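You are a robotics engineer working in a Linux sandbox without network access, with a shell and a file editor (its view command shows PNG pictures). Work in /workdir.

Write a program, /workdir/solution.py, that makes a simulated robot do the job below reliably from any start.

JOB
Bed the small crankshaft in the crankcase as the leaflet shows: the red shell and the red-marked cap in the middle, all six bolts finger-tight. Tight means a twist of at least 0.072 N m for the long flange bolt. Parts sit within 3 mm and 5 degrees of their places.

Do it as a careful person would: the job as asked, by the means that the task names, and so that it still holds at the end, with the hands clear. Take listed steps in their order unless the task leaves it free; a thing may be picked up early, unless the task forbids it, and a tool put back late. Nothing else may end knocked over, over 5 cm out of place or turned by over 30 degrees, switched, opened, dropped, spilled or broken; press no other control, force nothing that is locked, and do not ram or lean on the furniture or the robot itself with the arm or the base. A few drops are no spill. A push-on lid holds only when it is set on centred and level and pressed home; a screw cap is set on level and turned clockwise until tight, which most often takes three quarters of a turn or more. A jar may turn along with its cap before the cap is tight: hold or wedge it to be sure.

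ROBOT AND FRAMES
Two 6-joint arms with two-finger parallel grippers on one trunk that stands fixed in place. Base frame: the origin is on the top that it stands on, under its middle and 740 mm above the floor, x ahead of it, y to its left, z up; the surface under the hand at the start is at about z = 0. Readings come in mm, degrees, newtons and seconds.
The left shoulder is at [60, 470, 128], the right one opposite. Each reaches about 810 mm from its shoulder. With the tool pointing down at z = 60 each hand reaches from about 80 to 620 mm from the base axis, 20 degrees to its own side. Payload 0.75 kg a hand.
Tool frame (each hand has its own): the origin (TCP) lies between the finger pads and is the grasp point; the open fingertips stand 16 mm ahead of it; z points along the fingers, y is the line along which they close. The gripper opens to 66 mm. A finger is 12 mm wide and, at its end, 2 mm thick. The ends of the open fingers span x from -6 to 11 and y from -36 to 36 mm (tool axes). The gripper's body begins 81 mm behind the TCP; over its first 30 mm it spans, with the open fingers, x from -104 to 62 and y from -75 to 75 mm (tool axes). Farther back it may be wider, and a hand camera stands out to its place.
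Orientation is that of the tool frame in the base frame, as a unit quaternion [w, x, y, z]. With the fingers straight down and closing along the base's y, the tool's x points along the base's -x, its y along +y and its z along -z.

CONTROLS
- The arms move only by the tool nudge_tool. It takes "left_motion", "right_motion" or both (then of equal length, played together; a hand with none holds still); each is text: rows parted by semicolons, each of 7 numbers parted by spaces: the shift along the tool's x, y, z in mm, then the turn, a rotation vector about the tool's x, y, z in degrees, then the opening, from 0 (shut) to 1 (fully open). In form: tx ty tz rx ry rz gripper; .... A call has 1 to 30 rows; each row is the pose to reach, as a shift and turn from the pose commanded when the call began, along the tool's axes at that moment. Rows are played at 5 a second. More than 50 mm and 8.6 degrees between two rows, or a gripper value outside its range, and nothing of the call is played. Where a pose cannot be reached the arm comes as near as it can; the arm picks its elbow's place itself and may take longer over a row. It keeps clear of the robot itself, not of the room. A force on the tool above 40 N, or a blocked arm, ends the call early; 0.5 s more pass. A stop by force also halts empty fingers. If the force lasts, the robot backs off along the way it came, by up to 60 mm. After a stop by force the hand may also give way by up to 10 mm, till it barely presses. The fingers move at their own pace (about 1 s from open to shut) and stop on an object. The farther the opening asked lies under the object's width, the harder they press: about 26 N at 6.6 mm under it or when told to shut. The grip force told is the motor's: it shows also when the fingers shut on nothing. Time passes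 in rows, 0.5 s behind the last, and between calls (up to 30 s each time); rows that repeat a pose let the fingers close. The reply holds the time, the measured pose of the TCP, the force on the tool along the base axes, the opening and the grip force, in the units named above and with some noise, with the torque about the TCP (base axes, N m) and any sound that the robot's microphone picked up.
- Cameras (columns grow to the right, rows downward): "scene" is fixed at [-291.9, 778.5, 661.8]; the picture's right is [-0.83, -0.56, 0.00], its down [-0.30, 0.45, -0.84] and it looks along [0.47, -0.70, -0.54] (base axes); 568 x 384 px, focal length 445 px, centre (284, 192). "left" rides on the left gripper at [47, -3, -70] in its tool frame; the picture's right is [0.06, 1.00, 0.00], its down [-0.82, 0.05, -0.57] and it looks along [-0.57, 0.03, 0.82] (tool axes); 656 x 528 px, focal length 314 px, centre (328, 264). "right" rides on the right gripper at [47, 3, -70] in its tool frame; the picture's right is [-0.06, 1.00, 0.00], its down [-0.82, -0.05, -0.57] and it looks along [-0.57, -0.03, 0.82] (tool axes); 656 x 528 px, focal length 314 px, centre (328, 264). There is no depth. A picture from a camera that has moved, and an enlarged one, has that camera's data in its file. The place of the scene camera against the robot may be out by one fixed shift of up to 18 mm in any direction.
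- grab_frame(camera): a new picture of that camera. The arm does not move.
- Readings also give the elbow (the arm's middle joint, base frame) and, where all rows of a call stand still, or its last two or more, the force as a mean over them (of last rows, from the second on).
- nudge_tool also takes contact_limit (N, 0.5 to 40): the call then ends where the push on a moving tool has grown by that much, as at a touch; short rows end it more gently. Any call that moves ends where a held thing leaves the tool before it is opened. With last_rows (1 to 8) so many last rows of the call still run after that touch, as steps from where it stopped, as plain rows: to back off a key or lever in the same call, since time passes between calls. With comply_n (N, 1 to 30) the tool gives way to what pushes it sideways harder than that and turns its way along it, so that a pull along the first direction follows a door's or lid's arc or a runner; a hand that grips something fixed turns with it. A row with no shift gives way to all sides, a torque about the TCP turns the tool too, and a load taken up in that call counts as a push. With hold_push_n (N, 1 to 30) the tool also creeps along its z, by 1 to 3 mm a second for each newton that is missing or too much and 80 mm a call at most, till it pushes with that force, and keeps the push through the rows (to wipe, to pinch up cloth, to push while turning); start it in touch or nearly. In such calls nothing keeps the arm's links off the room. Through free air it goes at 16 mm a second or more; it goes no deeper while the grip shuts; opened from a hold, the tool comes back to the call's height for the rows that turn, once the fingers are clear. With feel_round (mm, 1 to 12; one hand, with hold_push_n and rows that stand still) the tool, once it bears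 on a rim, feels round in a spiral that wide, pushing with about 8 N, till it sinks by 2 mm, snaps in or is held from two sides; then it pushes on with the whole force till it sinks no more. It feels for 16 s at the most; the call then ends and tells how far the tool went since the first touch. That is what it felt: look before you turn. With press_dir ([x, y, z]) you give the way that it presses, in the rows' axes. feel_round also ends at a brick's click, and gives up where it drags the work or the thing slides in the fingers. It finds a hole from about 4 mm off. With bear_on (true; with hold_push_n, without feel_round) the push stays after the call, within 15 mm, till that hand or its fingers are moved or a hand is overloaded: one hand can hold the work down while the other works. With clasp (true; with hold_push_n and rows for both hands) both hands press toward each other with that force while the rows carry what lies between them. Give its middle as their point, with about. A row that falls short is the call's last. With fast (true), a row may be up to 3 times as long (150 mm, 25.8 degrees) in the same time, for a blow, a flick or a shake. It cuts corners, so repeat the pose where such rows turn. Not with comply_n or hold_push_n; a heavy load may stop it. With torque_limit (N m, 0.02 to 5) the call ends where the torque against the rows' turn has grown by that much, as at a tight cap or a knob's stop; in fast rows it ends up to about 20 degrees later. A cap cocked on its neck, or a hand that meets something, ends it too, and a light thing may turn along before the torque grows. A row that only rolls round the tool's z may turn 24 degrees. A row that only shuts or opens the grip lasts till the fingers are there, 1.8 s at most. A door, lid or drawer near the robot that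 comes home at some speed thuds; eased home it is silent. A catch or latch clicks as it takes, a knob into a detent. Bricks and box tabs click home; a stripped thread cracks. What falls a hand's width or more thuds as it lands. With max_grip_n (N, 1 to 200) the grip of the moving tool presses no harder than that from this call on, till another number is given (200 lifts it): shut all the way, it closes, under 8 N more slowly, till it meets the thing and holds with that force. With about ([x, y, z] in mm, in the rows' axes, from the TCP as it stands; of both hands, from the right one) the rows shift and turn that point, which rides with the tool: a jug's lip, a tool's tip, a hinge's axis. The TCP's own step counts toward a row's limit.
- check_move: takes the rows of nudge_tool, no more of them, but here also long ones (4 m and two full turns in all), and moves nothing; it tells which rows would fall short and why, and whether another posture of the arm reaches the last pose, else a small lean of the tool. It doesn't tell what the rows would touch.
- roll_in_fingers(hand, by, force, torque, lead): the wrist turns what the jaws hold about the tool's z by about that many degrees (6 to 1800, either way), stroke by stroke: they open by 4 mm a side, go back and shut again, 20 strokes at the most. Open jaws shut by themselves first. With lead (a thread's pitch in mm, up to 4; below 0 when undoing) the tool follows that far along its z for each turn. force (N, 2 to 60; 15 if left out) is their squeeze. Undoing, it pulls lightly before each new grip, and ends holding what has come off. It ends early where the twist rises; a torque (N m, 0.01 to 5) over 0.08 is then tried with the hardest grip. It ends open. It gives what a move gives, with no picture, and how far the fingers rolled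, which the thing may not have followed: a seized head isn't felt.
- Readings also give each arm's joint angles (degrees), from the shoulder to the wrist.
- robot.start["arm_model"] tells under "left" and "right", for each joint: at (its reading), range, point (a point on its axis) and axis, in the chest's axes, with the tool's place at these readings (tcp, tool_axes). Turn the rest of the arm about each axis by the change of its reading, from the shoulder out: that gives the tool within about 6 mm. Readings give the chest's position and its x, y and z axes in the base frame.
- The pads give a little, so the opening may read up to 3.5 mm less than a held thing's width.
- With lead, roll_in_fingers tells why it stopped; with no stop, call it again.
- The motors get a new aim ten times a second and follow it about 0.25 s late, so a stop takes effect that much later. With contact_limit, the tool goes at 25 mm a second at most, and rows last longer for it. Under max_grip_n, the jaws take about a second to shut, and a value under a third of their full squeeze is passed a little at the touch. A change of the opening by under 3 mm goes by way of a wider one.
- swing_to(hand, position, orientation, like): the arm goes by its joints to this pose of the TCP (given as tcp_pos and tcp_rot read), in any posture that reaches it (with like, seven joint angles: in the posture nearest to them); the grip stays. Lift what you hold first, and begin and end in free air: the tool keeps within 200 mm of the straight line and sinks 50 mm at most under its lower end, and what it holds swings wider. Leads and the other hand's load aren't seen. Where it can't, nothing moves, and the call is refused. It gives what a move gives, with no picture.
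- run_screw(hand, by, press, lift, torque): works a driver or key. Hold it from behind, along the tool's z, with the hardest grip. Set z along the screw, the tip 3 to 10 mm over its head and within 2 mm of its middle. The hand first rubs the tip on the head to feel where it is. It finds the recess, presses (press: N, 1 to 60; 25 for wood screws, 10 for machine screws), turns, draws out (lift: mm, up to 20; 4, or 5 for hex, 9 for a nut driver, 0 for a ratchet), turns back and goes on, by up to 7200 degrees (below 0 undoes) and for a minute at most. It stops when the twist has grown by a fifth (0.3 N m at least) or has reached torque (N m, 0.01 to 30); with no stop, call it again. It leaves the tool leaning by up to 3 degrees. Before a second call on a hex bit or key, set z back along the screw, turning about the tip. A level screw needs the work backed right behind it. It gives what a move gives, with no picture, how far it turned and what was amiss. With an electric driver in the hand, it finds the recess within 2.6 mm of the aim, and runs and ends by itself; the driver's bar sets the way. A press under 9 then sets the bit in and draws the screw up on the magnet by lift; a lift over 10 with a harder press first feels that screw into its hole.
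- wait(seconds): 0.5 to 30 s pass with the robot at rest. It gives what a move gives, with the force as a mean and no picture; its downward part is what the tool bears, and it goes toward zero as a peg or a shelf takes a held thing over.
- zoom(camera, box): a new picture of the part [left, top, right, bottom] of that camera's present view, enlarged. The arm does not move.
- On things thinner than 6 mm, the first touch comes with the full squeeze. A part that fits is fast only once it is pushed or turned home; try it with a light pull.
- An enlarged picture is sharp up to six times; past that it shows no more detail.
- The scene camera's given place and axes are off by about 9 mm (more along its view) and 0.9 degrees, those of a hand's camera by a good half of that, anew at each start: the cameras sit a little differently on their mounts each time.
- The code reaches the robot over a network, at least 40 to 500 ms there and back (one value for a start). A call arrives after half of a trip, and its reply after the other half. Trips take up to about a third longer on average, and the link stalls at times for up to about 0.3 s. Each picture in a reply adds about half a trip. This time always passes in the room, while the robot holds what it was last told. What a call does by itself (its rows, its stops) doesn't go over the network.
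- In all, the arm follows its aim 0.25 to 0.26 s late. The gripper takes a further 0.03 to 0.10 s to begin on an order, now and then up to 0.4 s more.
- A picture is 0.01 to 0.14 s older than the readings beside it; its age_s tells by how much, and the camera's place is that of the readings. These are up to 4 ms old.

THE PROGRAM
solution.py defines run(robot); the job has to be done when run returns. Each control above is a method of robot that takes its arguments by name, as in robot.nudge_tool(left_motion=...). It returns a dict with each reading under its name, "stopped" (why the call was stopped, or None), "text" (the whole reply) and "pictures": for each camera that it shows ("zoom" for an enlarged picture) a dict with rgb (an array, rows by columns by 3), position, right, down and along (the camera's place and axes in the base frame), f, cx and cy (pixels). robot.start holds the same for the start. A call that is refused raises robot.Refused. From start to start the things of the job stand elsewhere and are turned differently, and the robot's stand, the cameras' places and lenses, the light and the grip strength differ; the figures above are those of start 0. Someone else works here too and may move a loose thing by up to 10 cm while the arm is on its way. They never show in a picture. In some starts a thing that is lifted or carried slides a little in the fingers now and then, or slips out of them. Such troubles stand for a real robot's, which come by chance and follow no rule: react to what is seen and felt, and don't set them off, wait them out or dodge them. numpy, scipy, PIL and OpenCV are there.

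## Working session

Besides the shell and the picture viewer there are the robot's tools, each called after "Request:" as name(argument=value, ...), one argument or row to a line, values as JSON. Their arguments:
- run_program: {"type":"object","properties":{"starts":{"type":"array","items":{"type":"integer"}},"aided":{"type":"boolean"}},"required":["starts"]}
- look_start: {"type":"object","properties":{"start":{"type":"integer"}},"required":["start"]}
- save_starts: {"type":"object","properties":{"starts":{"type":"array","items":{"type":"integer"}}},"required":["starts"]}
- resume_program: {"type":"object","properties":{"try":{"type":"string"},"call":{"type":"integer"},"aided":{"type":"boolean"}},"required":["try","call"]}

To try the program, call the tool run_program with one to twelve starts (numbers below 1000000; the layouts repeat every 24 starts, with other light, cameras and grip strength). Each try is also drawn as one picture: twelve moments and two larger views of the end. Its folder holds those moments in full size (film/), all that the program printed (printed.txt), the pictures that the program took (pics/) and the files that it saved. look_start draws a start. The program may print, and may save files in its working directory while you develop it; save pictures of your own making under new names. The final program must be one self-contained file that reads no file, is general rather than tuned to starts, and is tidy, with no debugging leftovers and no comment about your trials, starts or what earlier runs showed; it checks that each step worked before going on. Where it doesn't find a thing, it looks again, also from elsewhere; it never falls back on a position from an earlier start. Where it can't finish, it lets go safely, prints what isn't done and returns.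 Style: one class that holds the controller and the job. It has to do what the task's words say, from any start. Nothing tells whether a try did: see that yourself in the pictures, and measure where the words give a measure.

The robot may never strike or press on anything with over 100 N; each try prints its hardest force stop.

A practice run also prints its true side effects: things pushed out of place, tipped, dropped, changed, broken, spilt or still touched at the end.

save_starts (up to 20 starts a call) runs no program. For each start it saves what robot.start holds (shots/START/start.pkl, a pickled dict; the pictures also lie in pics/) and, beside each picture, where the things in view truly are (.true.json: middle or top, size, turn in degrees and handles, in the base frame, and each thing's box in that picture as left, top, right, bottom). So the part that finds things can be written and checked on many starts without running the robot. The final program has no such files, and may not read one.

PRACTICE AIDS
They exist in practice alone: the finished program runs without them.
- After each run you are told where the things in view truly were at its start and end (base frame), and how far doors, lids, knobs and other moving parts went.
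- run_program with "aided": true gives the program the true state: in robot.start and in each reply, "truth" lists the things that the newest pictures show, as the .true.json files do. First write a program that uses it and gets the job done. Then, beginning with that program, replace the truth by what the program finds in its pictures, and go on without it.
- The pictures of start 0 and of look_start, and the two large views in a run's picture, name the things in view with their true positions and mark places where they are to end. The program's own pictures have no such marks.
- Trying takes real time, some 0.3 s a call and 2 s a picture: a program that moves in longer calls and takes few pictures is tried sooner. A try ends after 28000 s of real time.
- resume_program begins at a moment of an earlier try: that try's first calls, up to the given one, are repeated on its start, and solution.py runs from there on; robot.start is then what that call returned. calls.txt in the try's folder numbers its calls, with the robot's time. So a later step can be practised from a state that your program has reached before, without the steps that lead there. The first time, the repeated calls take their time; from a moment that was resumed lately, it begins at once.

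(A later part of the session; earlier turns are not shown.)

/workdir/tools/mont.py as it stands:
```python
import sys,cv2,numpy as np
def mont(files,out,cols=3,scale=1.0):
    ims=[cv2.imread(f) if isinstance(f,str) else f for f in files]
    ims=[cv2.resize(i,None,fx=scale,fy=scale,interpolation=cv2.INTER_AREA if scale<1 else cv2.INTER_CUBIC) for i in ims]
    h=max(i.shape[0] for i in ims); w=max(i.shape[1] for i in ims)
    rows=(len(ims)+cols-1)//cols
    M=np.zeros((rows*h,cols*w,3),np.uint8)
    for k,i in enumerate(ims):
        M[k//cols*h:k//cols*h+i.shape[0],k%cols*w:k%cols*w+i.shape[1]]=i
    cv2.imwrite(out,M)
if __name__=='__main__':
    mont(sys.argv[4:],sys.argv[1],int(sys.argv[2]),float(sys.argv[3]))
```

```bash
cd /workdir && cat src/p3_models.py src/p4_search.py
```

```text
# ---------------------------------------------------------------- the parts
# All frames have y along the crankshaft and z up. The crankcase's origin is the middle of the
# middle bearing, on the parting plane; the flywheel end is -y and the label lies at -x.

SADDLES = (-66.0, 0.0, 66.0)
BOLT_X = 26.5
CASE_HOLES = np.array([(x, y, 0) for y in SADDLES for x in (-BOLT_X, BOLT_X)]
                      + [(x, y, 0) for y in (-66, -33, 0, 33, 66) for x in (-54.5, 54.5)], float)


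def crankcase_shape():
    edges = [arc(hole, 4.0 if index < 6 else 2.5, cue=DARK) for index, hole in enumerate(CASE_HOLES)]
    solids = []
    for y in SADDLES:
        half = 9 if y else 11
        edges += [arc((0, y + side * half, 0), 17, X, -Z, (5, 175), step=2.5) for side in (-1, 1)]
        for s in (-1, 1):
            solids += [box((s * 36.3, s * 50.2), (y - half, y + half), (-1, 5)),
                       box((s * 17, s * 44), (y - half, y + half), (-30, 0))]
            edges += [line((s * 18, y + side * half, 0), (s * 35, y + side * half, 0), step=2) for side in (-1, 1)]
    for s in (-1, 1):
        solids.append(box((s * 44, s * 59), (-75, 75), (-6, 0)))
        edges.append(line((s * 59, -70, 0), (s * 59, 70, 0), step=3))
        edges += [line((s * 44, side * 13, 0), (s * 44, side * 55, 0), step=2.5) for side in (-1, 1)]
    return shape(edges, solids)


def outline(half_x, half_y, height, corner=5):
    """The top rim of a holder's plate."""
    return [edge for s in (-1, 1) for edge in (
        line((s * half_x, corner - half_y, height), (s * half_x, half_y - corner, height), s * X, cue=BRIGHT, step=2.5),
        line((corner - half_x, s * half_y, height), (half_x - corner, s * half_y, height), s * Y, cue=BRIGHT, step=2.5))]


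def shell_shape(half):
    """The origin is on the axis; the open side is up."""
    edges = []
    for s in (-1, 1):
        edges += [arc((0, s * half, 0), 15.2, X, -Z, (3, 177), -s * Y, WARM, s * Y),
                  arc((0, s * half, 0), 15.35, X, -Z, (3, 177), s * Y, WARM),
                  line((s * 15.2, 1 - half, 0), (s * 15.2, half - 1, 0), s * X, cue=WARM, step=1),
                  line((s * 17, 1 - half, 0), (s * 17, half - 1, 0))]
    solids = [solid([(r * np.cos(b), y, -r * np.sin(b)) for r in (15.6, 17) for y in (-half, half)
                     for b in np.radians(np.clip((a - 4, a + 26), 0, 180))]) for a in np.arange(0, 180, 22.5)]
    return shape(edges, solids)


def shell_holder_shape():
    solids = [box((-21, 21), (y - 5.5, y + 5.5), (7, 13)) for y in (-52, 0, 52)]
    solids += [box((s * 16, s * 21), (y - 5.5, y + 5.5), (7, 24.5)) for y in (-52, 0, 52) for s in (-1, 1)]
    return shape(outline(26, 72, 7), solids)


def crankshaft_shape():
    """The origin is the middle of the middle journal; the flange is at -y, the keyway on top."""
    edges, solids, rounds = [], [], []
    corner, tangent = 57.7, 72.4
    for s in (-1, 1):
        pin = -s * X
        flank = np.cos(np.radians(tangent)) * pin + np.sin(np.radians(tangent)) * Z
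        profile = [31 * (np.sin(a) * Z - np.cos(a) * pin) for a in np.radians(np.linspace(-corner, corner, 9))]
        profile += [15 * pin + 15.5 * (np.sin(a) * Z + np.cos(a) * pin)
                    for a in np.radians(np.linspace(-tangent, tangent, 9))]
        for inner, outer in ((11.5, 20.5), (46.5, 55.4)):
            solids.append(solid([point + s * y * Y for point in profile for y in (inner + 0.5, outer - 0.5)]))
            edges.append(line(profile[8] + s * (inner + 1) * Y, profile[8] + s * (outer - 1) * Y))
            for y, chamfer in ((inner, 1), (inner + 1, 0), (outer - 1, 0), (outer, 1)):
                edges += [arc(s * y * Y, 31 - chamfer, -pin, Z, (2 - corner, corner - 2), step=2),
                          arc(s * y * Y + 15 * pin, 15.5 - chamfer, pin, Z, (-tangent, tangent), step=2),
                          line(s * y * Y + profile[8] - chamfer * flank,
                               s * y * Y + 15 * pin + (15.5 - chamfer) * flank, step=2)]
        rounds += [(15 * pin + s * 20.5 * Y, 15 * pin + s * 46.5 * Y, 12, ANY), (s * 55.4 * Y, s * 78 * Y, 15, ANY)]
    rounds += [(-11.5 * Y, 11.5 * Y, 15, ANY), (-78 * Y, -85 * Y, 22.5, ANY), (78 * Y, 104 * Y, 11, ANY)]
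    for start, end, radius, _ in rounds:
        solids.append(rod(start, end, radius, 16))
        edges += [arc(start, radius, X, Z, step=2), arc(end, radius, X, Z, step=2)]
    return shape(edges, solids, rounds)


def cap_shape(half, marked):
    """The origin is on the bearing's axis, in the face that the cap stands on."""
    arch = half - 0.8
    edges = []
    solids = [solid([(s * x, t * arch, z) for s in (-1, 1) for t in (-1, 1)
                     for x, z in ((18.8, 14), (18.8, 24.7), (6, 28.5))])]
    for s in (-1, 1):
        solids += [box((s * 16, s * 36), (-half, half), (0, 14)), box((s * 18.8, s * 36), (-half, half), (0, 27.6))]
        for inset, z in ((0.55, 28), (0, 27.45)):
            edges += [line((s * x, 2 - half, z), (s * x, half - 2, z)) for x in (36 - inset, 18.7 + inset)]
            edges += [line((s * 20.5, t * (half - inset), z), (s * 34, t * (half - inset), z)) for t in (-1, 1)]
        edges += [arc((s * BOLT_X, 0, 28), 5, step=0.9), arc((s * BOLT_X, 0, 27.5), 4.5, cue=DARK, step=0.9),
                  line((s * 36, 2 - half, 0), (s * 36, half - 2, 0), facing=s * X),
                  line((-6, s * arch, 28.5), (6, s * arch, 28.5)),
                  arc((0, s * half, 0), 15.15, X, Z, (10, 170), s * Y, step=2)]
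        for t in (-1, 1):
            edges += [line((s * 20, t * half, 0), (s * 34, t * half, 0), facing=t * Y),
                      line((s * 17.8, t * arch, 25), (s * 6, t * arch, 28.5)),
                      line((s * 35.5, t * (half - 0.3), 2), (s * 35.5, t * (half - 0.3), 26), facing=s * X, step=2.5)]
        if marked:
            edges += [line((s * 7, -4.5, 28.6), (s * 7, 4.5, 28.6), s * X, cue=WARM),
                      line((-4, s * 7.5, 28.6), (4, s * 7.5, 28.6), s * Y, cue=WARM)]
    return shape(edges, solids)


def bolt_shape():
    """The origin is under the flange; two flats of the head face along y."""
    angle = np.radians(np.arange(7) * 60)
    corners = np.c_[np.cos(angle), np.sin(angle), 0 * angle] / np.cos(np.pi / 6)
    edges = [line(flat * a + z * Z, flat * b + z * Z, unit(a + b), facing * unit(a + b), step=1)
             for a, b in zip(corners, corners[1:]) for flat, z, facing in ((6.5, 1.4, 1), (6.5, 9.2, 0), (5.87, 10.45, 0))]
    edges += [arc(0.5 * Z, 8.3, cue=DARK, step=1), arc(1.4 * Z, 7.55, step=1), arc(-39.5 * Z, 3.4, cue=DARK, step=0.7)]
    solids = [solid([flat * corner + z * Z for corner in corners[:6] for flat, z in ((6.5, 1.4), (6.5, 9.2), (5.87, 10.45))]),
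              rod(0 * Z, 0.9 * Z, 8.5, 20), rod(-39 * Z, 0 * Z, 3.4)]
    return shape(edges, solids, [(-38.5 * Z, -14 * Z, 3.4, DARK)])


def finger_shape(gap):
    """Both fingers in the tool frame: the outline that the hand's camera sees."""
    edges, solids = [], []
    for s, y, thick in ((-1, gap / 2 - 0.07, 1.76), (1, gap / 2 - 0.07, 1.53)):
        def corner(near, outer, back):
            return (7.8 + 0.2 * back if near else -2.1 - 0.36 * back,
                    s * (y + thick + 0.445 * back if outer else y + 0.1 * back), 16 - back)
        edges += [line(corner(1, 0, 0), corner(0, 0, 0), -s * Y, cue=DARK, step=0.7),
                  line(corner(1, 0, 0), corner(1, 1, 0), Z, cue=DARK, step=0.4),
                  line(corner(1, 1, 1), corner(1, 1, 30), s * Y, cue=DARK, step=1),
                  line(corner(0, 0, 1), corner(0, 0, 35), -s * Y, cue=DARK, step=1)]
        solids += [solid([corner(near, outer, back) for near in (0, 1) for outer in (0, 1) for back in (0, 85)]),
                   box((0, 22), (s * (y + 8), s * (y + 60)), (-65, -32))]
    return {**shape(edges), "hiders": {"solids": solids, "margin": -0.8}}


def finger_outline(gap):
    """Points on the fingers, in the tool frame."""
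    return np.array([(x, s * (gap / 2 + thick), 16 - back) for back in (2, 8, 16, 26, 40) for s in (-1, 1)
                     for x in (7.8 + 0.2 * back, -2.1 - 0.36 * back) for thick in (0, 1.7 + 0.445 * back)])


def combine(members):
    """One model of several, each given with its pose."""
    edges, solids, rounds = [], [], []
    for model, place in members:
        turned = model["edges"][:, :12].reshape(-1, 4, 3) @ place[:3, :3].T
        turned[:, 0] += place[:3, 3]
        edges.append(np.c_[turned.reshape(-1, 12), model["edges"][:, 12]])
        solids += [planes @ inv(place) for planes in model["solids"]]
        rounds += [(apply(place, start), apply(place, end), *rest) for start, end, *rest in model["rounds"]]
    return shape(edges, solids, rounds)


def family(kind):
    return kind.split()[-1]


def fallen_shape(kind):
    """A part's model for any way of lying; "core" are points inside it, "floors" the heights that it may lie on."""
    model, half, extra = SHAPES[kind], HALF_WIDTHS.get(kind), []
    if kind == "bolt":
        rounds = [(-38.5 * Z, -1 * Z, 3.4, DARK), (2 * Z, 9 * Z, 7.1, DARK)]
        edges = [arc(-39.4 * Z, 3.2, cue=DARK, outward=-Z, step=0.7), arc(10.2 * Z, 6.4, cue=DARK, outward=Z),
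                 arc(0.4 * Z, 8.3, cue=DARK)]
        solids = [rod(start - Z, end + Z, radius) for start, end, radius, _ in rounds] + [rod(0 * Z, Z, 8.4, 20)]
        return {**shape(edges, solids, rounds), "core": np.arange(-35, 8, 4)[:, None] * Z, "floors": (0, 7, 30),
                "dark": True}
    core = np.arange(-80, 100, 15)[:, None] * Y
    for s, t in itertools.product((-1, 1), repeat=2):
        if "shell" in kind:
            core = arc(0 * Z, 16, X, -Z, (0, 180), step=5)[:, :3]
            extra += [arc((0, t * half, 0), 17, s * X, -Z, (3, 90))]
        if "cap" in kind:
            core = np.array([(x, 0, z) for x in (-30, -22, 22, 30) for z in (6, 22)] + [(x, 0, 21) for x in (-12, 0, 12)])
            extra += [line((s * x, t * half, 2), (s * x, t * half, 26), facing=t * Y) for x in (36, 18.7)]
            extra += [arc((0, t * half, 0), 16.6, s * X, Z, (5, 90), t * Y, WARM),
                      line((s * 16, t * half, 0), (s * 34, t * half, 0), facing=-Z),
                      line((s * 36, 0, 0), (s * 36, t * (half - 1), 0), facing=-Z),
                      arc((s * BOLT_X, 0, 0), 4.5, X, t * Y, (0, 180), -Z, DARK)]
    return {**shape([model["edges"]] + extra, model["solids"], model["rounds"]), "core": core, "floors": (0, 7)}


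def resting(model, up):
    """The pose of a part that lies on the bench with this direction of its own pointing up."""
    axis = np.cross(up, Z)
    return pose(-(model["edges"][:, :3] @ unit(up)).min() * Z, rot((unit(axis) if axis.any() else Y) * angle_between(up, Z)))


CASE = crankcase_shape()
CASE_HEIGHT = 72.0
CAP_HEIGHT = 28.0
HALF_WIDTHS = {"red shell": 10.8, "copper shell": 8.8, "wide cap": 10.5, "narrow cap": 8.5}
SHAPES = {"crankcase": CASE, "red shell": shell_shape(10.8), "copper shell": shell_shape(8.8), "crankshaft": crankshaft_shape(),
          "wide cap": cap_shape(10.5, True), "narrow cap": cap_shape(8.5, False), "bolt": bolt_shape(),
          "shell holder": shell_holder_shape(),
          "crankshaft holder": shape(outline(36, 85, 7)),
          "bolt holder": shape(outline(42, 66, 30), [box((-42, 42), (-66, 66), (0, 30))])}
CONTENTS = {"shell holder": [("red shell" if y < 0 else "copper shell", shift(0, y, 30)) for y in (-52, 0, 52)],
            "crankshaft holder": [("crankshaft", shift(z=42))],
            "bolt holder": [("bolt", shift(x, y, 44)) for x in (-23, 23) for y in (-46, 0, 46)]}
FOOTPRINTS = {"crankcase": (80, 113), "mast": (50, 50), "shell holder": (26, 72), "crankshaft holder": (36, 104),
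              "bolt holder": (42, 66), "wide cap": (36, 11), "narrow cap": (36, 9)}
ON_THE_BENCH = ("shell holder", "bolt holder", "wide cap", "narrow cap", "narrow cap", "crankshaft holder")

# Where the fingertips take each part and how wide it reads there, its weight (N), the turn after which it
# looks the same, the room that the fingers get round it and how far above its seat it is looked at.
HANDLING = {kind: dict(zip(("tips", "width", "weight", "period", "room", "hover"), row)) for kind, *row in (
    ("red shell", (0, 0, -19), 21.0, 0.0, 180, 14, 28),
    ("copper shell", (0, 0, -19), 16.8, 0.0, 180, 14, 28),
    ("crankshaft", (0, 0, 10), 41.0, 13.0, 360, 12, 45),
    ("wide cap", (0, 0, 23.5), 21.4, 2.2, 180, 6, 38),
    ("narrow cap", (0, 0, 23.5), 17.2, 1.8, 180, 6, 38),
    ("bolt", (-2.8, 0, 4), 12.0, 0.0, 60, 11, 39))}
BOLT_PROUD = 8.0
BOLT_PITCH = 1.25
SEATS = {"shell": [shift(y=y) for y in SADDLES], "crankshaft": [np.eye(4)], "cap": [shift(y=y) for y in SADDLES],
         "bolt": [shift(x, y, CAP_HEIGHT + BOLT_PROUD) for x in (-BOLT_X, BOLT_X) for y in SADDLES]}

# The directions that can point up when a part has fallen, each with the turn after which it looks the same.
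LYING = X + 0.11 * Z
WAYS_UP = {"cap": ((Z, 180), (Y, 360), (-Z, 180), (X, 360)), "shell": ((Z, 180), (-Z, 180), (Y, 360)),
           "bolt": ((LYING, 360), (-Z, 10)), "crankshaft": ((Z, 360),)}

# What the hand must keep out of, beside the solids of the models.
BULK = {"crankcase": [box((-61, 61), (-88, 88), (-72, 0)), box((-80, 80), (-113, 113), (-72, -64))],
        "shell holder": [box((-26, 26), (-72, 72), (0, 7))],
        "crankshaft holder": [box((-36, 36), (-85, 85), (0, 7))]}
HAND_OUTLINE = np.array([(x, y, z) for x in (-35, 35) for y in (-75, -25, 25, 75) for z in (-81, -130)]
                        + [(-104, 0, -81), (-70, 0, -81), (68, 0, -70), (0, -40, -200), (0, 40, -200)])
MAST = [rod(0 * Z, 100 * Z, 58), rod(0 * Z, 600 * Z, 40)]


def regrips(kind):
    """For each way up of a fallen part: where the fingers take it, the axis along which they close, its width
    there and the way up in which they put it down. All is in the part's frame."""
    width = HANDLING[kind]["width"]
    return [(unit(up), np.array(point, float), closing, width, unit(onto)) for up, point, closing, width, onto in {
        "cap": [(Z, (0, 0, 21), Y, width, Z), (Z, (26.5, 0, 20), Y, width, Z), (Y, (26.5, 0, 14), Z, 28, X),
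                (-Y, (26.5, 0, 14), Z, 28, X), (-Z, (26.5, 0, 14), Y, width, X), (X, (26.5, 0, 14), Y, width, Z)],
        "shell": [(Z, (11, 0, -12), Y, width, Z), (-Z, (8, 0, -8), Y, width, X), (Y, (0, 0, -0.5), X, 34, Z),
                  (-Y, (0, 0, -0.5), X, 34, Z)],
        "bolt": [(LYING, (0.8, 0, -16.5), Y, 7, Z), (LYING, (0.8, 0, -27), Y, 7, LYING), (-Z, (0, 0, -22), Y, 7, LYING)],
        "crankshaft": [(Z, (0, 0, 12), Y, width, Z)]}[family(kind)]]


# ---------------------------------------------------------------- finding things in a picture

def plan_view(picture, camera, height, centre, half, scale):
    """The picture laid onto a level plane: colours, what it covers, and x and y of its pixels."""
    steps = np.arange(-half, half, 1 / scale)
    xs, ys = np.meshgrid(centre[0] + steps, centre[1] + steps)
    seen = apply(inv(camera), np.dstack([xs, ys, np.full_like(xs, height)]))
    pixels = project(picture, seen)
    smooth = cv2.GaussianBlur(picture["rgb"].astype(np.float32), (0, 0), 0.6)
    colours = cv2.remap(smooth, pixels.astype(np.float32), None, cv2.INTER_LINEAR, borderMode=cv2.BORDER_REPLICATE)
    return colours, in_frame(picture, pixels, 1) & (seen[..., 2] > 20), xs, ys


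def dark_spots(picture, camera, height, centre, half, radius, least=0.22):
    """Round dark spots of about this radius on a level plane: rows of x, y, z and contrast."""
    scale = 6 / radius
    colours, covered, xs, ys = plan_view(picture, camera, height, centre, half, scale)
    light = colours.max(2)
    inner, near = cv2.GaussianBlur(light, (0, 0), 2.2), cv2.GaussianBlur(light, (0, 0), 1.0)
    ring = np.sort([np.roll(near, (round(8.6 * np.sin(a)), round(8.6 * np.cos(a))), (0, 1))
                    for a in np.arange(12) * np.pi / 6], axis=0)
    contrast = np.where(covered, (ring[1] + ring[5] - 2 * inner) / (ring[1] + ring[5] + 16), 0)
    contrast = cv2.GaussianBlur(np.where(ring[1] > 1.15 * inner, contrast, 0).astype(np.float32), (0, 0), 1.2)
    peaks = (contrast == ndimage.maximum_filter(contrast, 11)) & (contrast > least)
    spots = np.c_[xs[peaks], ys[peaks], np.full(peaks.sum(), height), contrast[peaks]]
    return spots[np.argsort(-spots[:, 3])]


def fit_points(picture, points, pixels, place, spread, tolerances):
    """Draws model points onto the nearest of the pixels; gives the pose and how many matched."""
    prior, stiff, close = place.copy(), np.diag(1 / np.array(spread, float) ** 2), []
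    for tolerance in tolerances:
        seen = apply(place, points)
        gaps = (pixels[None] - project(picture, seen)[:, None]) * seen[:, 2, None, None] / picture["f"]
        nearest = np.linalg.norm(gaps, axis=2).argmin(1)
        gaps = gaps[np.arange(len(points)), nearest]
        close = np.linalg.norm(gaps, axis=1) < tolerance
        if close.sum() < 2:
            break
        jacobian = np.vstack([edge_jacobian(picture, points[close], place, np.tile(axis, (close.sum(), 1)), seen[close])
                              * seen[close, 2:] / picture["f"] for axis in np.eye(2)])
        place = place @ twist(np.linalg.solve(jacobian.T @ jacobian + stiff, jacobian.T @ gaps[close].T.ravel()
                                              - stiff @ untwist(inv(prior) @ place)))
    return place, int(np.sum(close))


def find_crankcase(picture, camera, others):
    """The crankcase's pose in the camera's frame, from its holes; either end may come first."""
    large = dark_spots(picture, camera, 70, (150, 0), 190, 4.0)[:16]
    small = dark_spots(picture, camera, 70, (150, 0), 190, 2.5, 0.15)[:40]
    pixels = project(picture, apply(inv(camera), np.vstack([large, small])[:, :3]))
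    trials = []
    for a, b in itertools.combinations(large[:, :3], 2):
        size = np.linalg.norm(a - b) / (2 * BOLT_X)
        if 0.75 < size < 1.3:
            for y in SADDLES:
                place = inv(camera) @ pose((a + b) / 2, rot(Z * heading(b - a)))
                place[:3, 3] /= size
                trials.append(fit_points(picture, CASE_HOLES, pixels, place @ shift(y=-y),
                                         (20, 20, 20, 4, 4, 5), (7, 7, 5, 4, 3, 2, 1.5)))
    fits = [(fit_model([(picture, others)], CASE, place, (5, 5, 8, 3, 3, 3), 2.0), count)
            for place, count in sorted(trials, key=lambda trial: -trial[1])[:4] if count >= 6]
    fits = [fit for fit, count in fits if fit[1] > (0.6 if count < 11 else 0.38) and fit[2] > 200]
    return max(fits, key=lambda fit: fit[1] * fit[2]) if fits else None


def direction_maps(picture, shrink):
    """For eight directions, how strongly an edge across that direction shows near each pixel."""
    maps = picture.setdefault("maps", {})
    if shrink not in maps:
        small = cv2.resize(picture["rgb"].astype(np.float32), None, fx=1 / shrink, fy=1 / shrink,
                           interpolation=cv2.INTER_AREA)
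        tone = np.sqrt(cv2.GaussianBlur(small, (0, 0), 0.6) + 4)
        across, down = (cv2.Sobel(tone, -1, *order) / 4 for order in ((1, 0), (0, 1)))
        whole = np.sqrt((across ** 2 + down ** 2).mean(2)) + 1e-6
        layers = []
        for angle in np.arange(8) * np.pi / 8:
            along = np.sqrt(((across * np.cos(angle) + down * np.sin(angle)) ** 2).mean(2))
            layer = ((along / whole) ** 8 * whole ** 2 / (whole ** 2 + 0.5)).astype(np.float32)
            layers.append(cv2.GaussianBlur(cv2.dilate(layer, np.ones((2, 2))), (0, 0), 0.9))
        maps[shrink] = np.array(layers) - 0.8 * np.mean(layers, axis=0)
    return maps[shrink]


def sweep(picture, model, places, offsets, others=(), step=2.0, count=3):
    """The poses whose edges lie best on the picture's, among the places moved by each of the offsets.

    All is in the camera's frame; step is the offsets' spacing."""
    scale = picture["f"] / max(places[0][2, 3], 50)
    shrink = max(1, int(round(scale * step / 2.6)))
    maps, found = direction_maps(picture, shrink), []
    for place in places:
        edges = visible_edges(picture, model, place, others, 300)
        if len(edges) < 12:
            continue
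        _, normals, seen = edge_geometry(picture, edges, place)
        layers = np.round(np.arctan2(normals[:, 1], normals[:, 0]) * 8 / np.pi).astype(int) % 8
        pixels = ((project(picture, seen + offsets[:, None]) + 0.5) / shrink + 0.5).astype(int)
        pixels = np.clip(pixels, 0, np.array(maps.shape[:0:-1]) - 1)
        scores = maps[layers, pixels[..., 1], pixels[..., 0]].mean(1)
        found.append((scores.max(), pose(offsets[scores.argmax()]) @ place))
    return sorted(found, key=lambda entry: -entry[0])[:count]


def grid(first, second, half, step):
    """Offsets in the plane of two directions."""
    steps = np.arange(-half, half + step / 2, step)
    return np.array([a * first + b * second for a in steps for b in steps])


def clutter(picture, points, dark=False):
    """For points in the camera's frame: 1 on a thing (or a dark one), 0 on the blue bench, 0.5 out of view."""
    if "clutter" not in picture:
        smooth = cv2.GaussianBlur(picture["rgb"].astype(np.float32), (0, 0), 1.5) + 8
        blue = np.log(smooth[..., 2] / smooth[..., 0])
        bench = blue > np.percentile(blue, 80) - 0.23
        picture["clutter"] = ~bench, smooth[..., 2] < 0.6 * np.median(smooth[bench][:, 2])
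    pixels = project(picture, points)
    inside = in_frame(picture, pixels, 0)
    pixels = pixels.astype(int) * inside[..., None]
    return np.where(inside, picture["clutter"][int(dark)][pixels[..., 1], pixels[..., 0]], 0.5)


def scan(picture, model, period, rest=np.eye(4), known=(), cell=90.0):
    """Fits (share of edges, pose) of a model that rests anywhere in view but behind known things, best first."""
    seen, dark = inv(picture["camera"]), model.get("dark", False)
    points = apply(rest, model["edges"][::len(model["edges"]) // 24, :3])
    middle, radius = points.mean(0), np.linalg.norm(points - points.mean(0), axis=1).max()
    core = apply(rest, model["core"]) if "core" in model else middle + 0.7 * (points - middle)
    ring = middle + (points - middle) * (1.3 + 12 / radius)
    heart = core[np.linalg.norm(core - middle, axis=1).argmin()] if "core" in model else middle
    step = max(3.0, radius / 22)
    yaw_step = period / max(1, round(period * max(radius, 30) / step / 200))
    offsets, found = grid(seen[:3, 0], seen[:3, 1], cell / 2, step), []
    for corner in grid(X, Y, 3 * cell, cell) + picture["camera"][:3, 3] * (1, 1, 0):
        near = offsets[clutter(picture, apply(seen, corner + heart * Z) + offsets, dark) == 1]
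        for other, where in known:
            tops = apply(inv(where) @ seen, corner + max(heart[2], 10) * Z) + near @ where[:3, :3]
            near = near[~hidden(tops, inv(where)[:3, 3], other["solids"])]
        for yaw in np.arange(0, period, yaw_step) if len(near) else ():
            place = seen @ pose(corner, rot(Z * yaw)) @ pose(-heart * (1, 1, 0))
            fitting = near[clutter(picture, apply(place, core) + near[:, None], dark).mean(1) > 0.8]
            fitting = fitting[clutter(picture, apply(place, ring) + fitting[:, None], dark).mean(1) < 0.7]
            if len(fitting):
                found += sweep(picture, model, [place @ rest], fitting, step=step)
    fits, others = [], [picture["fingers"], *known]
    for _, place in sorted(found, key=lambda entry: -entry[0]):
        if len(fits) < 6 and sum(np.linalg.norm((place - tried)[:3, 3]) < 15 for *_, tried in fits) < 2:
            nearby = [place @ inv(rest) @ turn(z=yaw_step * share) @ rest for share in (-0.5, -0.25, 0, 0.25, 0.5)]
            for _, start in sweep(picture, model, nearby, grid(seen[:3, 0], seen[:3, 1], 6, 1.5), others, 1.5, 1):
                fitted, share, count = fit_model([(picture, others)], model, start, level_spread(rest, 4, 2, 5), 2.5)
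                whole = len(visible_edges({**picture, "f": 1.0}, model, fitted))
                fits.append((share * min(1.0, count / (0.7 * whole + 1)), picture["camera"] @ fitted, place))
    return sorted((fit[:2] for fit in fits), key=lambda fit: -fit[0])


def redness(picture, point):
    """The logarithm of red over green where a point (base frame) shows."""
    column, row = np.maximum(project(picture, apply(inv(picture["camera"]), point)), 2).astype(int)
    patch = picture["rgb"][row - 2:row + 3, column - 2:column + 3].reshape(-1, 3)
    red, green, _ = np.log(np.median(patch, axis=0) + 4) if len(patch) else (0, 0, 0)
    return red - green


def is_marked(picture, cap):
    """Whether the top of the cap at this pose is redder in the middle than beside it."""
    left, middle, right = (redness(picture, apply(cap, (x, 0, CAP_HEIGHT))) for x in (-14, 0, 14))
    return middle - min(left, right) > 0.35


def read_label(picture, centre):
    """Which way along y the arrow of a label points (its spaces lie toward that end); 0 without a label."""
    colours, covered, xs, _ = plan_view(picture, picture["camera"], centre[2], centre, 33, 5)
    light = colours.mean(2)
    paper = cv2.morphologyEx(light, cv2.MORPH_CLOSE, np.ones((11, 11)))
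    ink = (light < 0.7 * paper) & covered & (np.abs(xs - centre[0]) < 4.5)
    rows = np.flatnonzero(ink.sum(1) > 1)
    if len(rows) < 120:
        return 0
    spaces = rows[np.argsort(-np.diff(rows))[:2]]
    return np.sign(spaces.mean() - (rows[0] + rows[-1]) / 2)
```

```bash
cd /workdir && cat src/dev_tail.py && cat exp.py && cat tools/falltest.py tools/core.py
```

```text
import json, resource, zlib, pickle, sys, time, traceback, copy, glob
RESUME=None
def f(v): return '['+' '.join(f'{x:.1f}' for x in np.ravel(v))+']'
class Dev(Assembler):
    def __init__(self, robot):
        self.n=0; self.pics=[]; self.log=[]; self.marks={}; self.lines=[]; self.seen={}; self.shot=0
        if RESUME:
            D=pickle.load(open(min(glob.glob(f'/workdir/runs/{RESUME[0]}*/dump.pkl'),key=len),'rb'))
            self.__dict__.update(D['marks'][RESUME[1]]); self.robot=robot; self.reading=robot.start
            assert self.n==RESUME[1]
            self.__dict__.setdefault('free_twist',{h:[.11] for h in HANDS})
            for t in self.things:
                t.setdefault('holder',next((o for o in self.things if o['kind']==family(t['kind'])+' holder' and o is not t),None))
        else: super().__init__(robot)
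    def note(self,*a,loud=False):
        l=f"{self.n} t{self.reading['t']:.0f} "+' '.join(str(round(x,2)) if isinstance(x,float) else str(x) for x in a); self.lines.append(l)
        if loud: print(l)
    def call(self, control, **a):
        r=super().call(control,**a); self.n+=1
        self.log.append(zlib.compress(pickle.dumps((self.n,control,a,{k:(v[:700] if k=='text' else v) for k,v in r.items() if k!='pictures'}))))
        if r.get('pictures'): self.shot+=1
        if 'left_tcp_pos' in r:
            extra=' '.join(l for l in r['text'].split('\n') if not l.startswith(('t: ','left_','right_','chest','truth')) and 'joints allow' not in l and 'stops so far' not in l)
            if r.get('stopped') or extra: self.note(control,'>>',extra[:110],loud=not any(w in extra for w in ('thud','heard','sound')))
        return r
    def look(self, hand, points=None):
        p=super().look(hand,points); p['n']=self.n
        self.pics.append({**{k:v for k,v in p.items() if k!='rgb'},'png':cv2.imencode('.jpg',p['rgb'][:,:,::-1],[1,97])[1].tobytes()}); return p
    def settle(self,hand,target,*a,**k):
        n=self.n; r=super().settle(hand,target,*a,**k)
        self.note('  settle',r,self.n-n,f(pose_error(target,self.tool(hand))),'z',float(target[2,3])); return r
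    def fit_standing(self,p,t,*a):
        r=super().fit_standing(p,t,*a); self.note(' standing',t['kind'],r[1],f(untwist(inv(t['place'])@r[0])),'at',f(r[0][:3,3]),loud=r[1]<.56); return r
    def fit_held(self,p,t):
        r=super().fit_held(p,t); e=untwist(inv(t['held'])@r[0]); self.note(' held',t['kind'],r[1],f(e),loud=r[1]<.5 or abs(e).max()>3); return r
    def fit_case(self,p):
        r=super().fit_case(p); self.note(' case',f(untwist(inv(self.case)@r)),loud=r is self.case); return r
    def fit(self,*a):
        r=super().fit(*a); self.shares=getattr(self,'shares',[])[-40:]+[r[1]]; return r
    def inspect(self,h,t):
        self.shares=[]; r=super().inspect(h,t); self.note('INSPECT',t['kind'],f(t['slot'][:3,3]),max(self.shares[1:]+[0]),None if r is None else f(r),loud=r is None); return r
    def spot(self,p,t,*a):
        r=super().spot(p,t,*a)
        if r: self.note('spot',t['kind'],float(r),f(t['place'][:3,3]),round(heading(t['place'][:3,0])))
        return r
    def take(self,h,t):
        self.note('TAKE',h,t['kind'],f(t['place'][:3,3])); r=super().take(h,t); self.note('taken',t['kind'],r,self.gap(h),loud=not r); return r
    def slide(self,h,t,s):
        e=untwist(inv(t['place'])@s); r=super().slide(h,t,s); self.note('SLID',t['kind'],f(e),r,loud=True); return r
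    def let_go(self,h,*a):
        self.note(' let go at',f(apply(inv(self.case)@self.tool(h),FINGERTIP)),'gap',self.gap(h),'F',self.reading[h+'_ft_force']); return super().let_go(h,*a)
    def install(self,*a):
        self.mark('install '+a[0]); return super().install(*a)
    def tighten(self,b):
        self.mark('tighten'); r=super().tighten(b); self.note('TIGHT',r,loud=not r); return r
    def run_in(self,h,b):
        z=b['slot'][2,3]; r=super().run_in(h,b); self.note(' run in',r,round((z-b['slot'][2,3])*288),'free',float(np.median(self.free_twist[h])),'max',max(self.free_twist[h])); return r
    def resists(self,h,g):
        t=self.reading[h+'_wrist_torque'][2]; r=super().resists(h,g)
        if r or t>.22: self.note('  resists',r,t,self.reading[h+'_wrist_torque'][2],g,self.gap(h))
        return r
    def level(self,h,t,r):
        self.note('LEVEL',t['kind'],float(r),loud=True); return super().level(h,t,r)
    def guesses(self,p,t):
        r=list(super().guesses(p,t)); self.note(' guesses',[(P[:3,3].round().astype(int).tolist(),f(P[2,:3])) for P in r[:3]]); return r
    def examine(self,h,t,P,e):
        r=super().examine(h,t,P,e); self.note(' examined',r[0],f(r[1][:3,3]),'up',f(r[1][2,:3])); return r
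    def hunt(self,t):
        self.mark('hunt'); super().hunt(t); self.note('FOUND',t['kind'],f(t['place'][:3,3]),'up',f(t['place'][2,:3]),loud=True)
    def regrasps(self,h,t,s):
        r=super().regrasps(h,t,s); self.note(' regrasps',len(r),'spot',f(s)); return r
    def transfer(self,h,t,g,goal,w):
        self.note('TRANSFER',h,'lean',round(angle_between((t['place']@g)[:3,2],-Z)),'to',f(goal[:3,3]),'up',f(goal[2,:3])); return super().transfer(h,t,g,goal,w)
    def grasp(self,h,t,*a):
        r=super().grasp(h,t,*a); self.note(' grasp',r,self.gap(h)); return r
    def drag(self,h,t):
        r=super().drag(h,t); self.note('DRAG',r,loud=True); return r
    def feel_for_hole(self,h,T):
        r=super().feel_for_hole(h,T); e=None if r is None else (r-T)[:3,3]; self.note(' hole',None if r is None else f(e),loud=r is None or abs(e).max()>0); return r
    def state(self):
        s={k:v for k,v in self.__dict__.items() if k not in('robot','pics','log','plain_view','reading','marks','lines','install')}
        s['plain_view']={h:{'f':p['f'],'cx':p['cx'],'cy':p['cy'],'rgb':np.zeros((*p['rgb'].shape[:2],0))} for h,p in self.plain_view.items()}
        return copy.deepcopy(s)
    def mark(self,label=''): self.marks[self.n]=self.state(); self.note('MARK',label); self.dump()
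    def dump(self):
        pickle.dump(dict(pics=self.pics,log=self.log,state=self.state(),marks=self.marks),open('dump.pkl','wb'))
        open('notes.txt','w').write('\n'.join(self.lines)+'\n')
def start_number(d):
    import os,re
    m=re.search(r'start(\d+)',os.getcwd())
    if m: return int(m.group(1))
    K=json.load(open('/workdir/tools/starts.json')); v=np.r_[d.robot.start['left_tcp_pos'],d.robot.start['right_tcp_pos'],d.robot.start['pictures']['scene']['position']]
    return int(min(K,key=lambda k:np.abs(np.array(K[k])-v).sum()))
np.set_printoptions(suppress=True,linewidth=200,precision=2)
def run(robot):
    d=Dev(robot); t=time.time()
    try: experiment(d)
    except Exception: print(' | '.join(l.strip()[-70:] for l in traceback.format_exc().split('\n') if l.strip() and 'File' not in l and '^' not in l)[-350:])
    print('real',round(time.time()-t),'cpu',round(time.process_time()),'MB',resource.getrusage(0).ru_maxrss//1024); d.dump()
def scatter(d,kind,tilt,height,away=0):
    part=next(t for t in d.things if t['kind']==kind and t['in'] is not d.crankcase)
    h=HANDS[int(part['place'][1,3]<0)]
    assert any(d.take(h,part) for _ in range(4))
    p=part['taken at'][:3,3]*(1,1,0); probe={'kind':'wide cap'}
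    if away:
        p=next(q for q in (p+r*(rot(Z*a*SIDE[h])@X) for r in (60,80,100,130) for a in (0,40,-40,80,-80,120)) if all(d.is_free(probe,pose(q,rot(Z*b))) for b in (0,90)) and np.linalg.norm((q-SHOULDER[h])[:2])>200)
    T=pose(p+height*Z,upright(d.tool(h))[:3,:3])@turn(z=180)@tilt@gripping((0,0,0))
    d.travel(h,shift(z=80)@T); d.move(h,T,8); d.bear(h,0); d.set_fingers(h,66); d.move(h,shift(z=90)@T); d.opening[h]=0; d.set_fingers(h,0)
    part['place']=pose(p+(15,20,60)); d.mark('scattered'); d.recover(part); d.mark('recovered'); return part
def experiment(d):
    s=start_number(d); print('start',s)
    d.prepare(); d.mark('prepared')
    if s in(1,2,5):
        k={1:'narrow cap',2:'wide cap',5:'narrow cap'}[s]
        scatter(d,k,{1:turn(x=55),2:turn(x=-50),5:turn(x=50,y=35)}[s],{1:35,2:40,5:110}[s],s==5)
    elif s in(6,13): scatter(d,'bolt',turn(x=25) if s==6 else turn(y=-30),50,1)
    elif s in(15,17): scatter(d,'copper shell',turn(y=10) if s==15 else turn(x=55),15 if s==15 else 30,1)
    elif s in(3,42):
        d.fit_caps()
        if s==3: d.fit_bolts()
    elif s==16:
        d.fit_shells(); d.fit_crankshaft()
        c=next(t for t in d.things if t['kind']=='crankshaft'); h='left'
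        T=gripping(apply(d.case,(15,-33.5,9)),wrap(heading(d.case[:3,0]),180))
        d.travel(h,shift(z=40)@T); d.set_fingers(h,0); d.move(h,T,3); d.bear(h,-5); d.let_go(h,0,45); print('sits',d.sits(h,c))
import sys,time,os,re,copy; sys.path.insert(0,'/workdir/tools')
from core import *
NM={'bolt':'flange bolt','narrow cap':'narrow main','wide cap':'wide main','copper shell':'copper bear','red shell':'red bear'}
def cases(runs):
    out=[]
    for run,kind,most in runs:
        d=dump(run+'/'); N=open(f'/workdir/runs/{run}/notes.txt').read().split('\n'); P={p['n']:p for p in d['pics']}; ns=sorted(P)
        hunts=[int(l.split()[0]) for l in N if 'MARK hunt' in l][:most]
        for h in hunts:
            st=d['marks'][h]; th=st['things']; end=next((int(l.split()[0]) for l in N if int((l+' 0').split()[0])>h and ('FOUND' in l or 'MARK hunt' in l)),ns[-1])
            part=[t for t in th if t['kind']==kind and t['in'] is None and ('cap' not in kind or 'taken at' in t)][0]
            tr={}
            for n,c,a,r in d['log']:
                if h<n<=end:
                    for t in r.get('truth') or []:
                        if NM[kind] in t['name'] and all(np.linalg.norm((apply(o['place'],(0,0,-14 if kind=='bolt' else 0))-t['centre'])[:2])>14 for o in th if o is not part and o['kind']==kind): tr=t
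            ov=[int(l.split()[0]) for l in N if ' guesses' in l and h<int(l.split()[0])<=end][:3]
            ex=[(int(l.split()[0]),np.array([float(v) for v in re.search(r'\[(.*?)\]',l).group(1).split()])) for l in N if ' examined' in l and h<int(l.split()[0])<=end][:9]
            cl=lambda p:{k:v for k,v in p.items() if k not in('tone','maps','clutter','rgb')}
            out.append(dict(run=run,h=h,part=part,things=th,case=st['case'],truth=tr,ov=[cl(P[n]) for n in ov],ex=[([cl(P[ns[ns.index(n)-1]]),cl(P[n])],pt) for n,pt in ex if n in P]))
    return out
def pic(p): return dict(p,rgb=cv2.imdecode(np.frombuffer(p['png'],np.uint8),1)[:,:,::-1].copy())
def bot(c):
    A=Assembler.__new__(Assembler); A.things=c['things']; A.case=c['case']; A.crankcase=A.things[0]; return A
if not os.path.exists('/tmp/fall2.pkl'):
    pickle.dump(cases([('038_start1','narrow cap',5),('038_start2','wide cap',6),('038_start5','narrow cap',5),('038_start6','bolt',3),('038_start13','bolt',2),('038_start15','copper shell',1),('038_start16','copper shell',1),('038_start3','bolt',1)]),open('/tmp/fall2.pkl','wb'))
C=pickle.load(open('/tmp/fall2.pkl','rb'))
if __name__=='__main__':
  for i,c in enumerate(C):
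    if len(sys.argv)>2 and str(i) not in sys.argv[2:]: continue
    A=bot(c); t=time.process_time(); tr=np.array(c['truth'].get('centre',(0,0,0))); m=fallen_shape(c['part']['kind']); row=[]
    if sys.argv[1]=='g':
        for p in c['ov'][:2]: row.append([int(np.linalg.norm((g-tr)[:2])) for g in A.guesses(pic(p),c['part'])][:6])
    else:
        for ps,pt in c['ex'][:6]:
            if np.linalg.norm((pt-tr)[:2])<45: pt=np.array(tr,float)+(3,-3,0)
            s,P=A.recognise(c['part'],[pic(p) for p in ps],pt)
            row.append('-' if P is None else f"{s:.2f}@{np.linalg.norm((apply(P,m['core'].mean(0))-tr)[:2]):.0f}"+(f"(z{apply(P,m['core'].mean(0))[2]:.0f} t{angle_between(P[:3,2],Z):.0f})" if s>.5 else ''))
    print(i,c['run'][9:],c['h'],c['part']['kind'],tr,c['truth'].get('tilt'),*row,'%.0fs'%(time.process_time()-t),flush=True)
import glob,json
exec(compile(''.join(open(_f).read() for _f in sorted(glob.glob('/workdir/src/p[1-9]_*.py'))),'src','exec'))
def load(p):
    c=json.load(open(p[:-4]+'.json')); c={k:np.array(v) if isinstance(v,list) else v for k,v in c.items()}
    c['rgb']=cv2.imread(p)[:,:,::-1].copy(); return c
def camT(c):
    u,_,v=np.linalg.svd(np.stack([c['right'],c['down'],c['along']],1)); return pose(c['position'],u@v)
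def overlay(c,items,others=(),scale=1):
    im=cv2.resize(c['rgb'][:,:,::-1],None,fx=scale,fy=scale,interpolation=cv2.INTER_CUBIC).copy()
    for m,M in items:
        e=visible_edges(c,m,M,others)
        if not len(e): continue
        sc=c['f']/np.median(apply(M,e[:,:3])[:,2])
        off,w,n,s=match_edges(c,e,M,max(2,.5*sc))
        for p,o,ww in zip(project(c,s),off,w):
            cv2.circle(im,tuple((((p+.5)*scale-.5)*16).astype(int)),int(16*1.1),(0,255,0) if ww>0 and abs(o)<.3*sc+.4 else (255,0,255),-1,cv2.LINE_AA,4)
    return im
from mont import mont
def dims(builder,par,free,views,reach=(1.5,1,.7,.5,.4),others=None,spread=[20]*6):
    """fit dimensions: views = [(pic,place)]; builder(**par) must keep the number of samples (uses nearest-sample mapping otherwise)"""
    par=dict(par); Ms=[v[1] for v in views]
    for r in reach:
      for it in range(2):
        m=builder(**par); Js=[];os_=[];ws=[]
        for k,(c,_) in enumerate(views):
            M=Ms[k]; e=visible_edges(c,m,M,others[k] if others else ()); sc=c['f']/np.median(apply(M,e[:,:3])[:,2])
            off,w,n,s=match_edges(c,e,M,max(2,r*sc)); J=np.zeros((len(e),len(free)+6*len(views)))
            J[:,len(free)+6*k:][:,:6]=edge_jacobian(c,e,M,n,s)
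            for i,f in enumerate(free):
                e2=visible_edges(c,builder(**{**par,f:par[f]+.002}),M)
                from scipy.spatial import cKDTree
                d,j=cKDTree(e2[:,:3]).query(e[:,:3])
                J[:,i]=np.where(d<.02,((project(c,apply(M,e2[j,:3]))-project(c,s))*n).sum(1)/.002,0)
            Js.append(J/sc);os_.append(off/sc);ws.append(w)
        J=np.vstack(Js);o=np.concatenate(os_);w=np.concatenate(ws);x=np.zeros(J.shape[1])
        for _ in range(5):
            W=w/(1+((o-J@x)/(.4*r))**2)**2
            x=np.linalg.solve(J.T@(J*W[:,None])+np.eye(len(x))*1e-3+np.diag([.05]*len(free)+[0]*6*len(views)),J.T@(W*o))
        for i,f in enumerate(free): par[f]+=x[i]
        Ms=[M@twist(x[len(free)+6*k:][:6]) for k,M in enumerate(Ms)]
    print({k:round(float(par[k]),2) for k in free},'inl',np.mean((abs(o-J@x)<.2)&(w>0)).round(2))
    return par,Ms
import pickle
np.set_printoptions(suppress=True,linewidth=200,precision=2)
def dump(run):
    d=pickle.load(open(glob.glob(f'/workdir/runs/{run.rstrip("/")}{"" if run.endswith("/") else "*"}/dump.pkl')[0],'rb'))
    for p in d['pics']: p['rgb']=cv2.imdecode(np.frombuffer(p['png'],np.uint8),1)[:,:,::-1].copy()
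    import zlib
    d['log']=[pickle.loads(zlib.decompress(e)) if isinstance(e,bytes) else e for e in d['log']]
    return d
def track(d,name,lo=0,hi=1e9):
    last={}
    for n,c,a,r in d['log']:
        if lo<=n<=hi:
            cur=sorted((tuple(int(v) for v in t['centre']),int(t['yaw']),int(t['tilt'])) for t in r.get('truth') or [] if name in t['name'])
            for e in cur:
                if e not in last: print(n,name,*e); last[e]=1
def show(d,ns,cols=3,w=460,out='/workdir/view/a.png',items=None):
    import os
    ims=[]
    for n in ns:
        p=min(d['pics'],key=lambda p:abs(p['n']-n)); im=overlay(p,[(m,inv(p['camera'])@P) for m,P in items[n]]) if items and n in items else p['rgb'][:,:,::-1].copy()
        im=cv2.resize(im,(w,int(w*im.shape[0]/im.shape[1])),interpolation=cv2.INTER_AREA); cv2.putText(im,str(p['n']),(5,20),0,.7,(0,255,255),2); ims.append(im)
    if os.path.exists(out): os.remove(out)
    mont(ims,out,cols)
```

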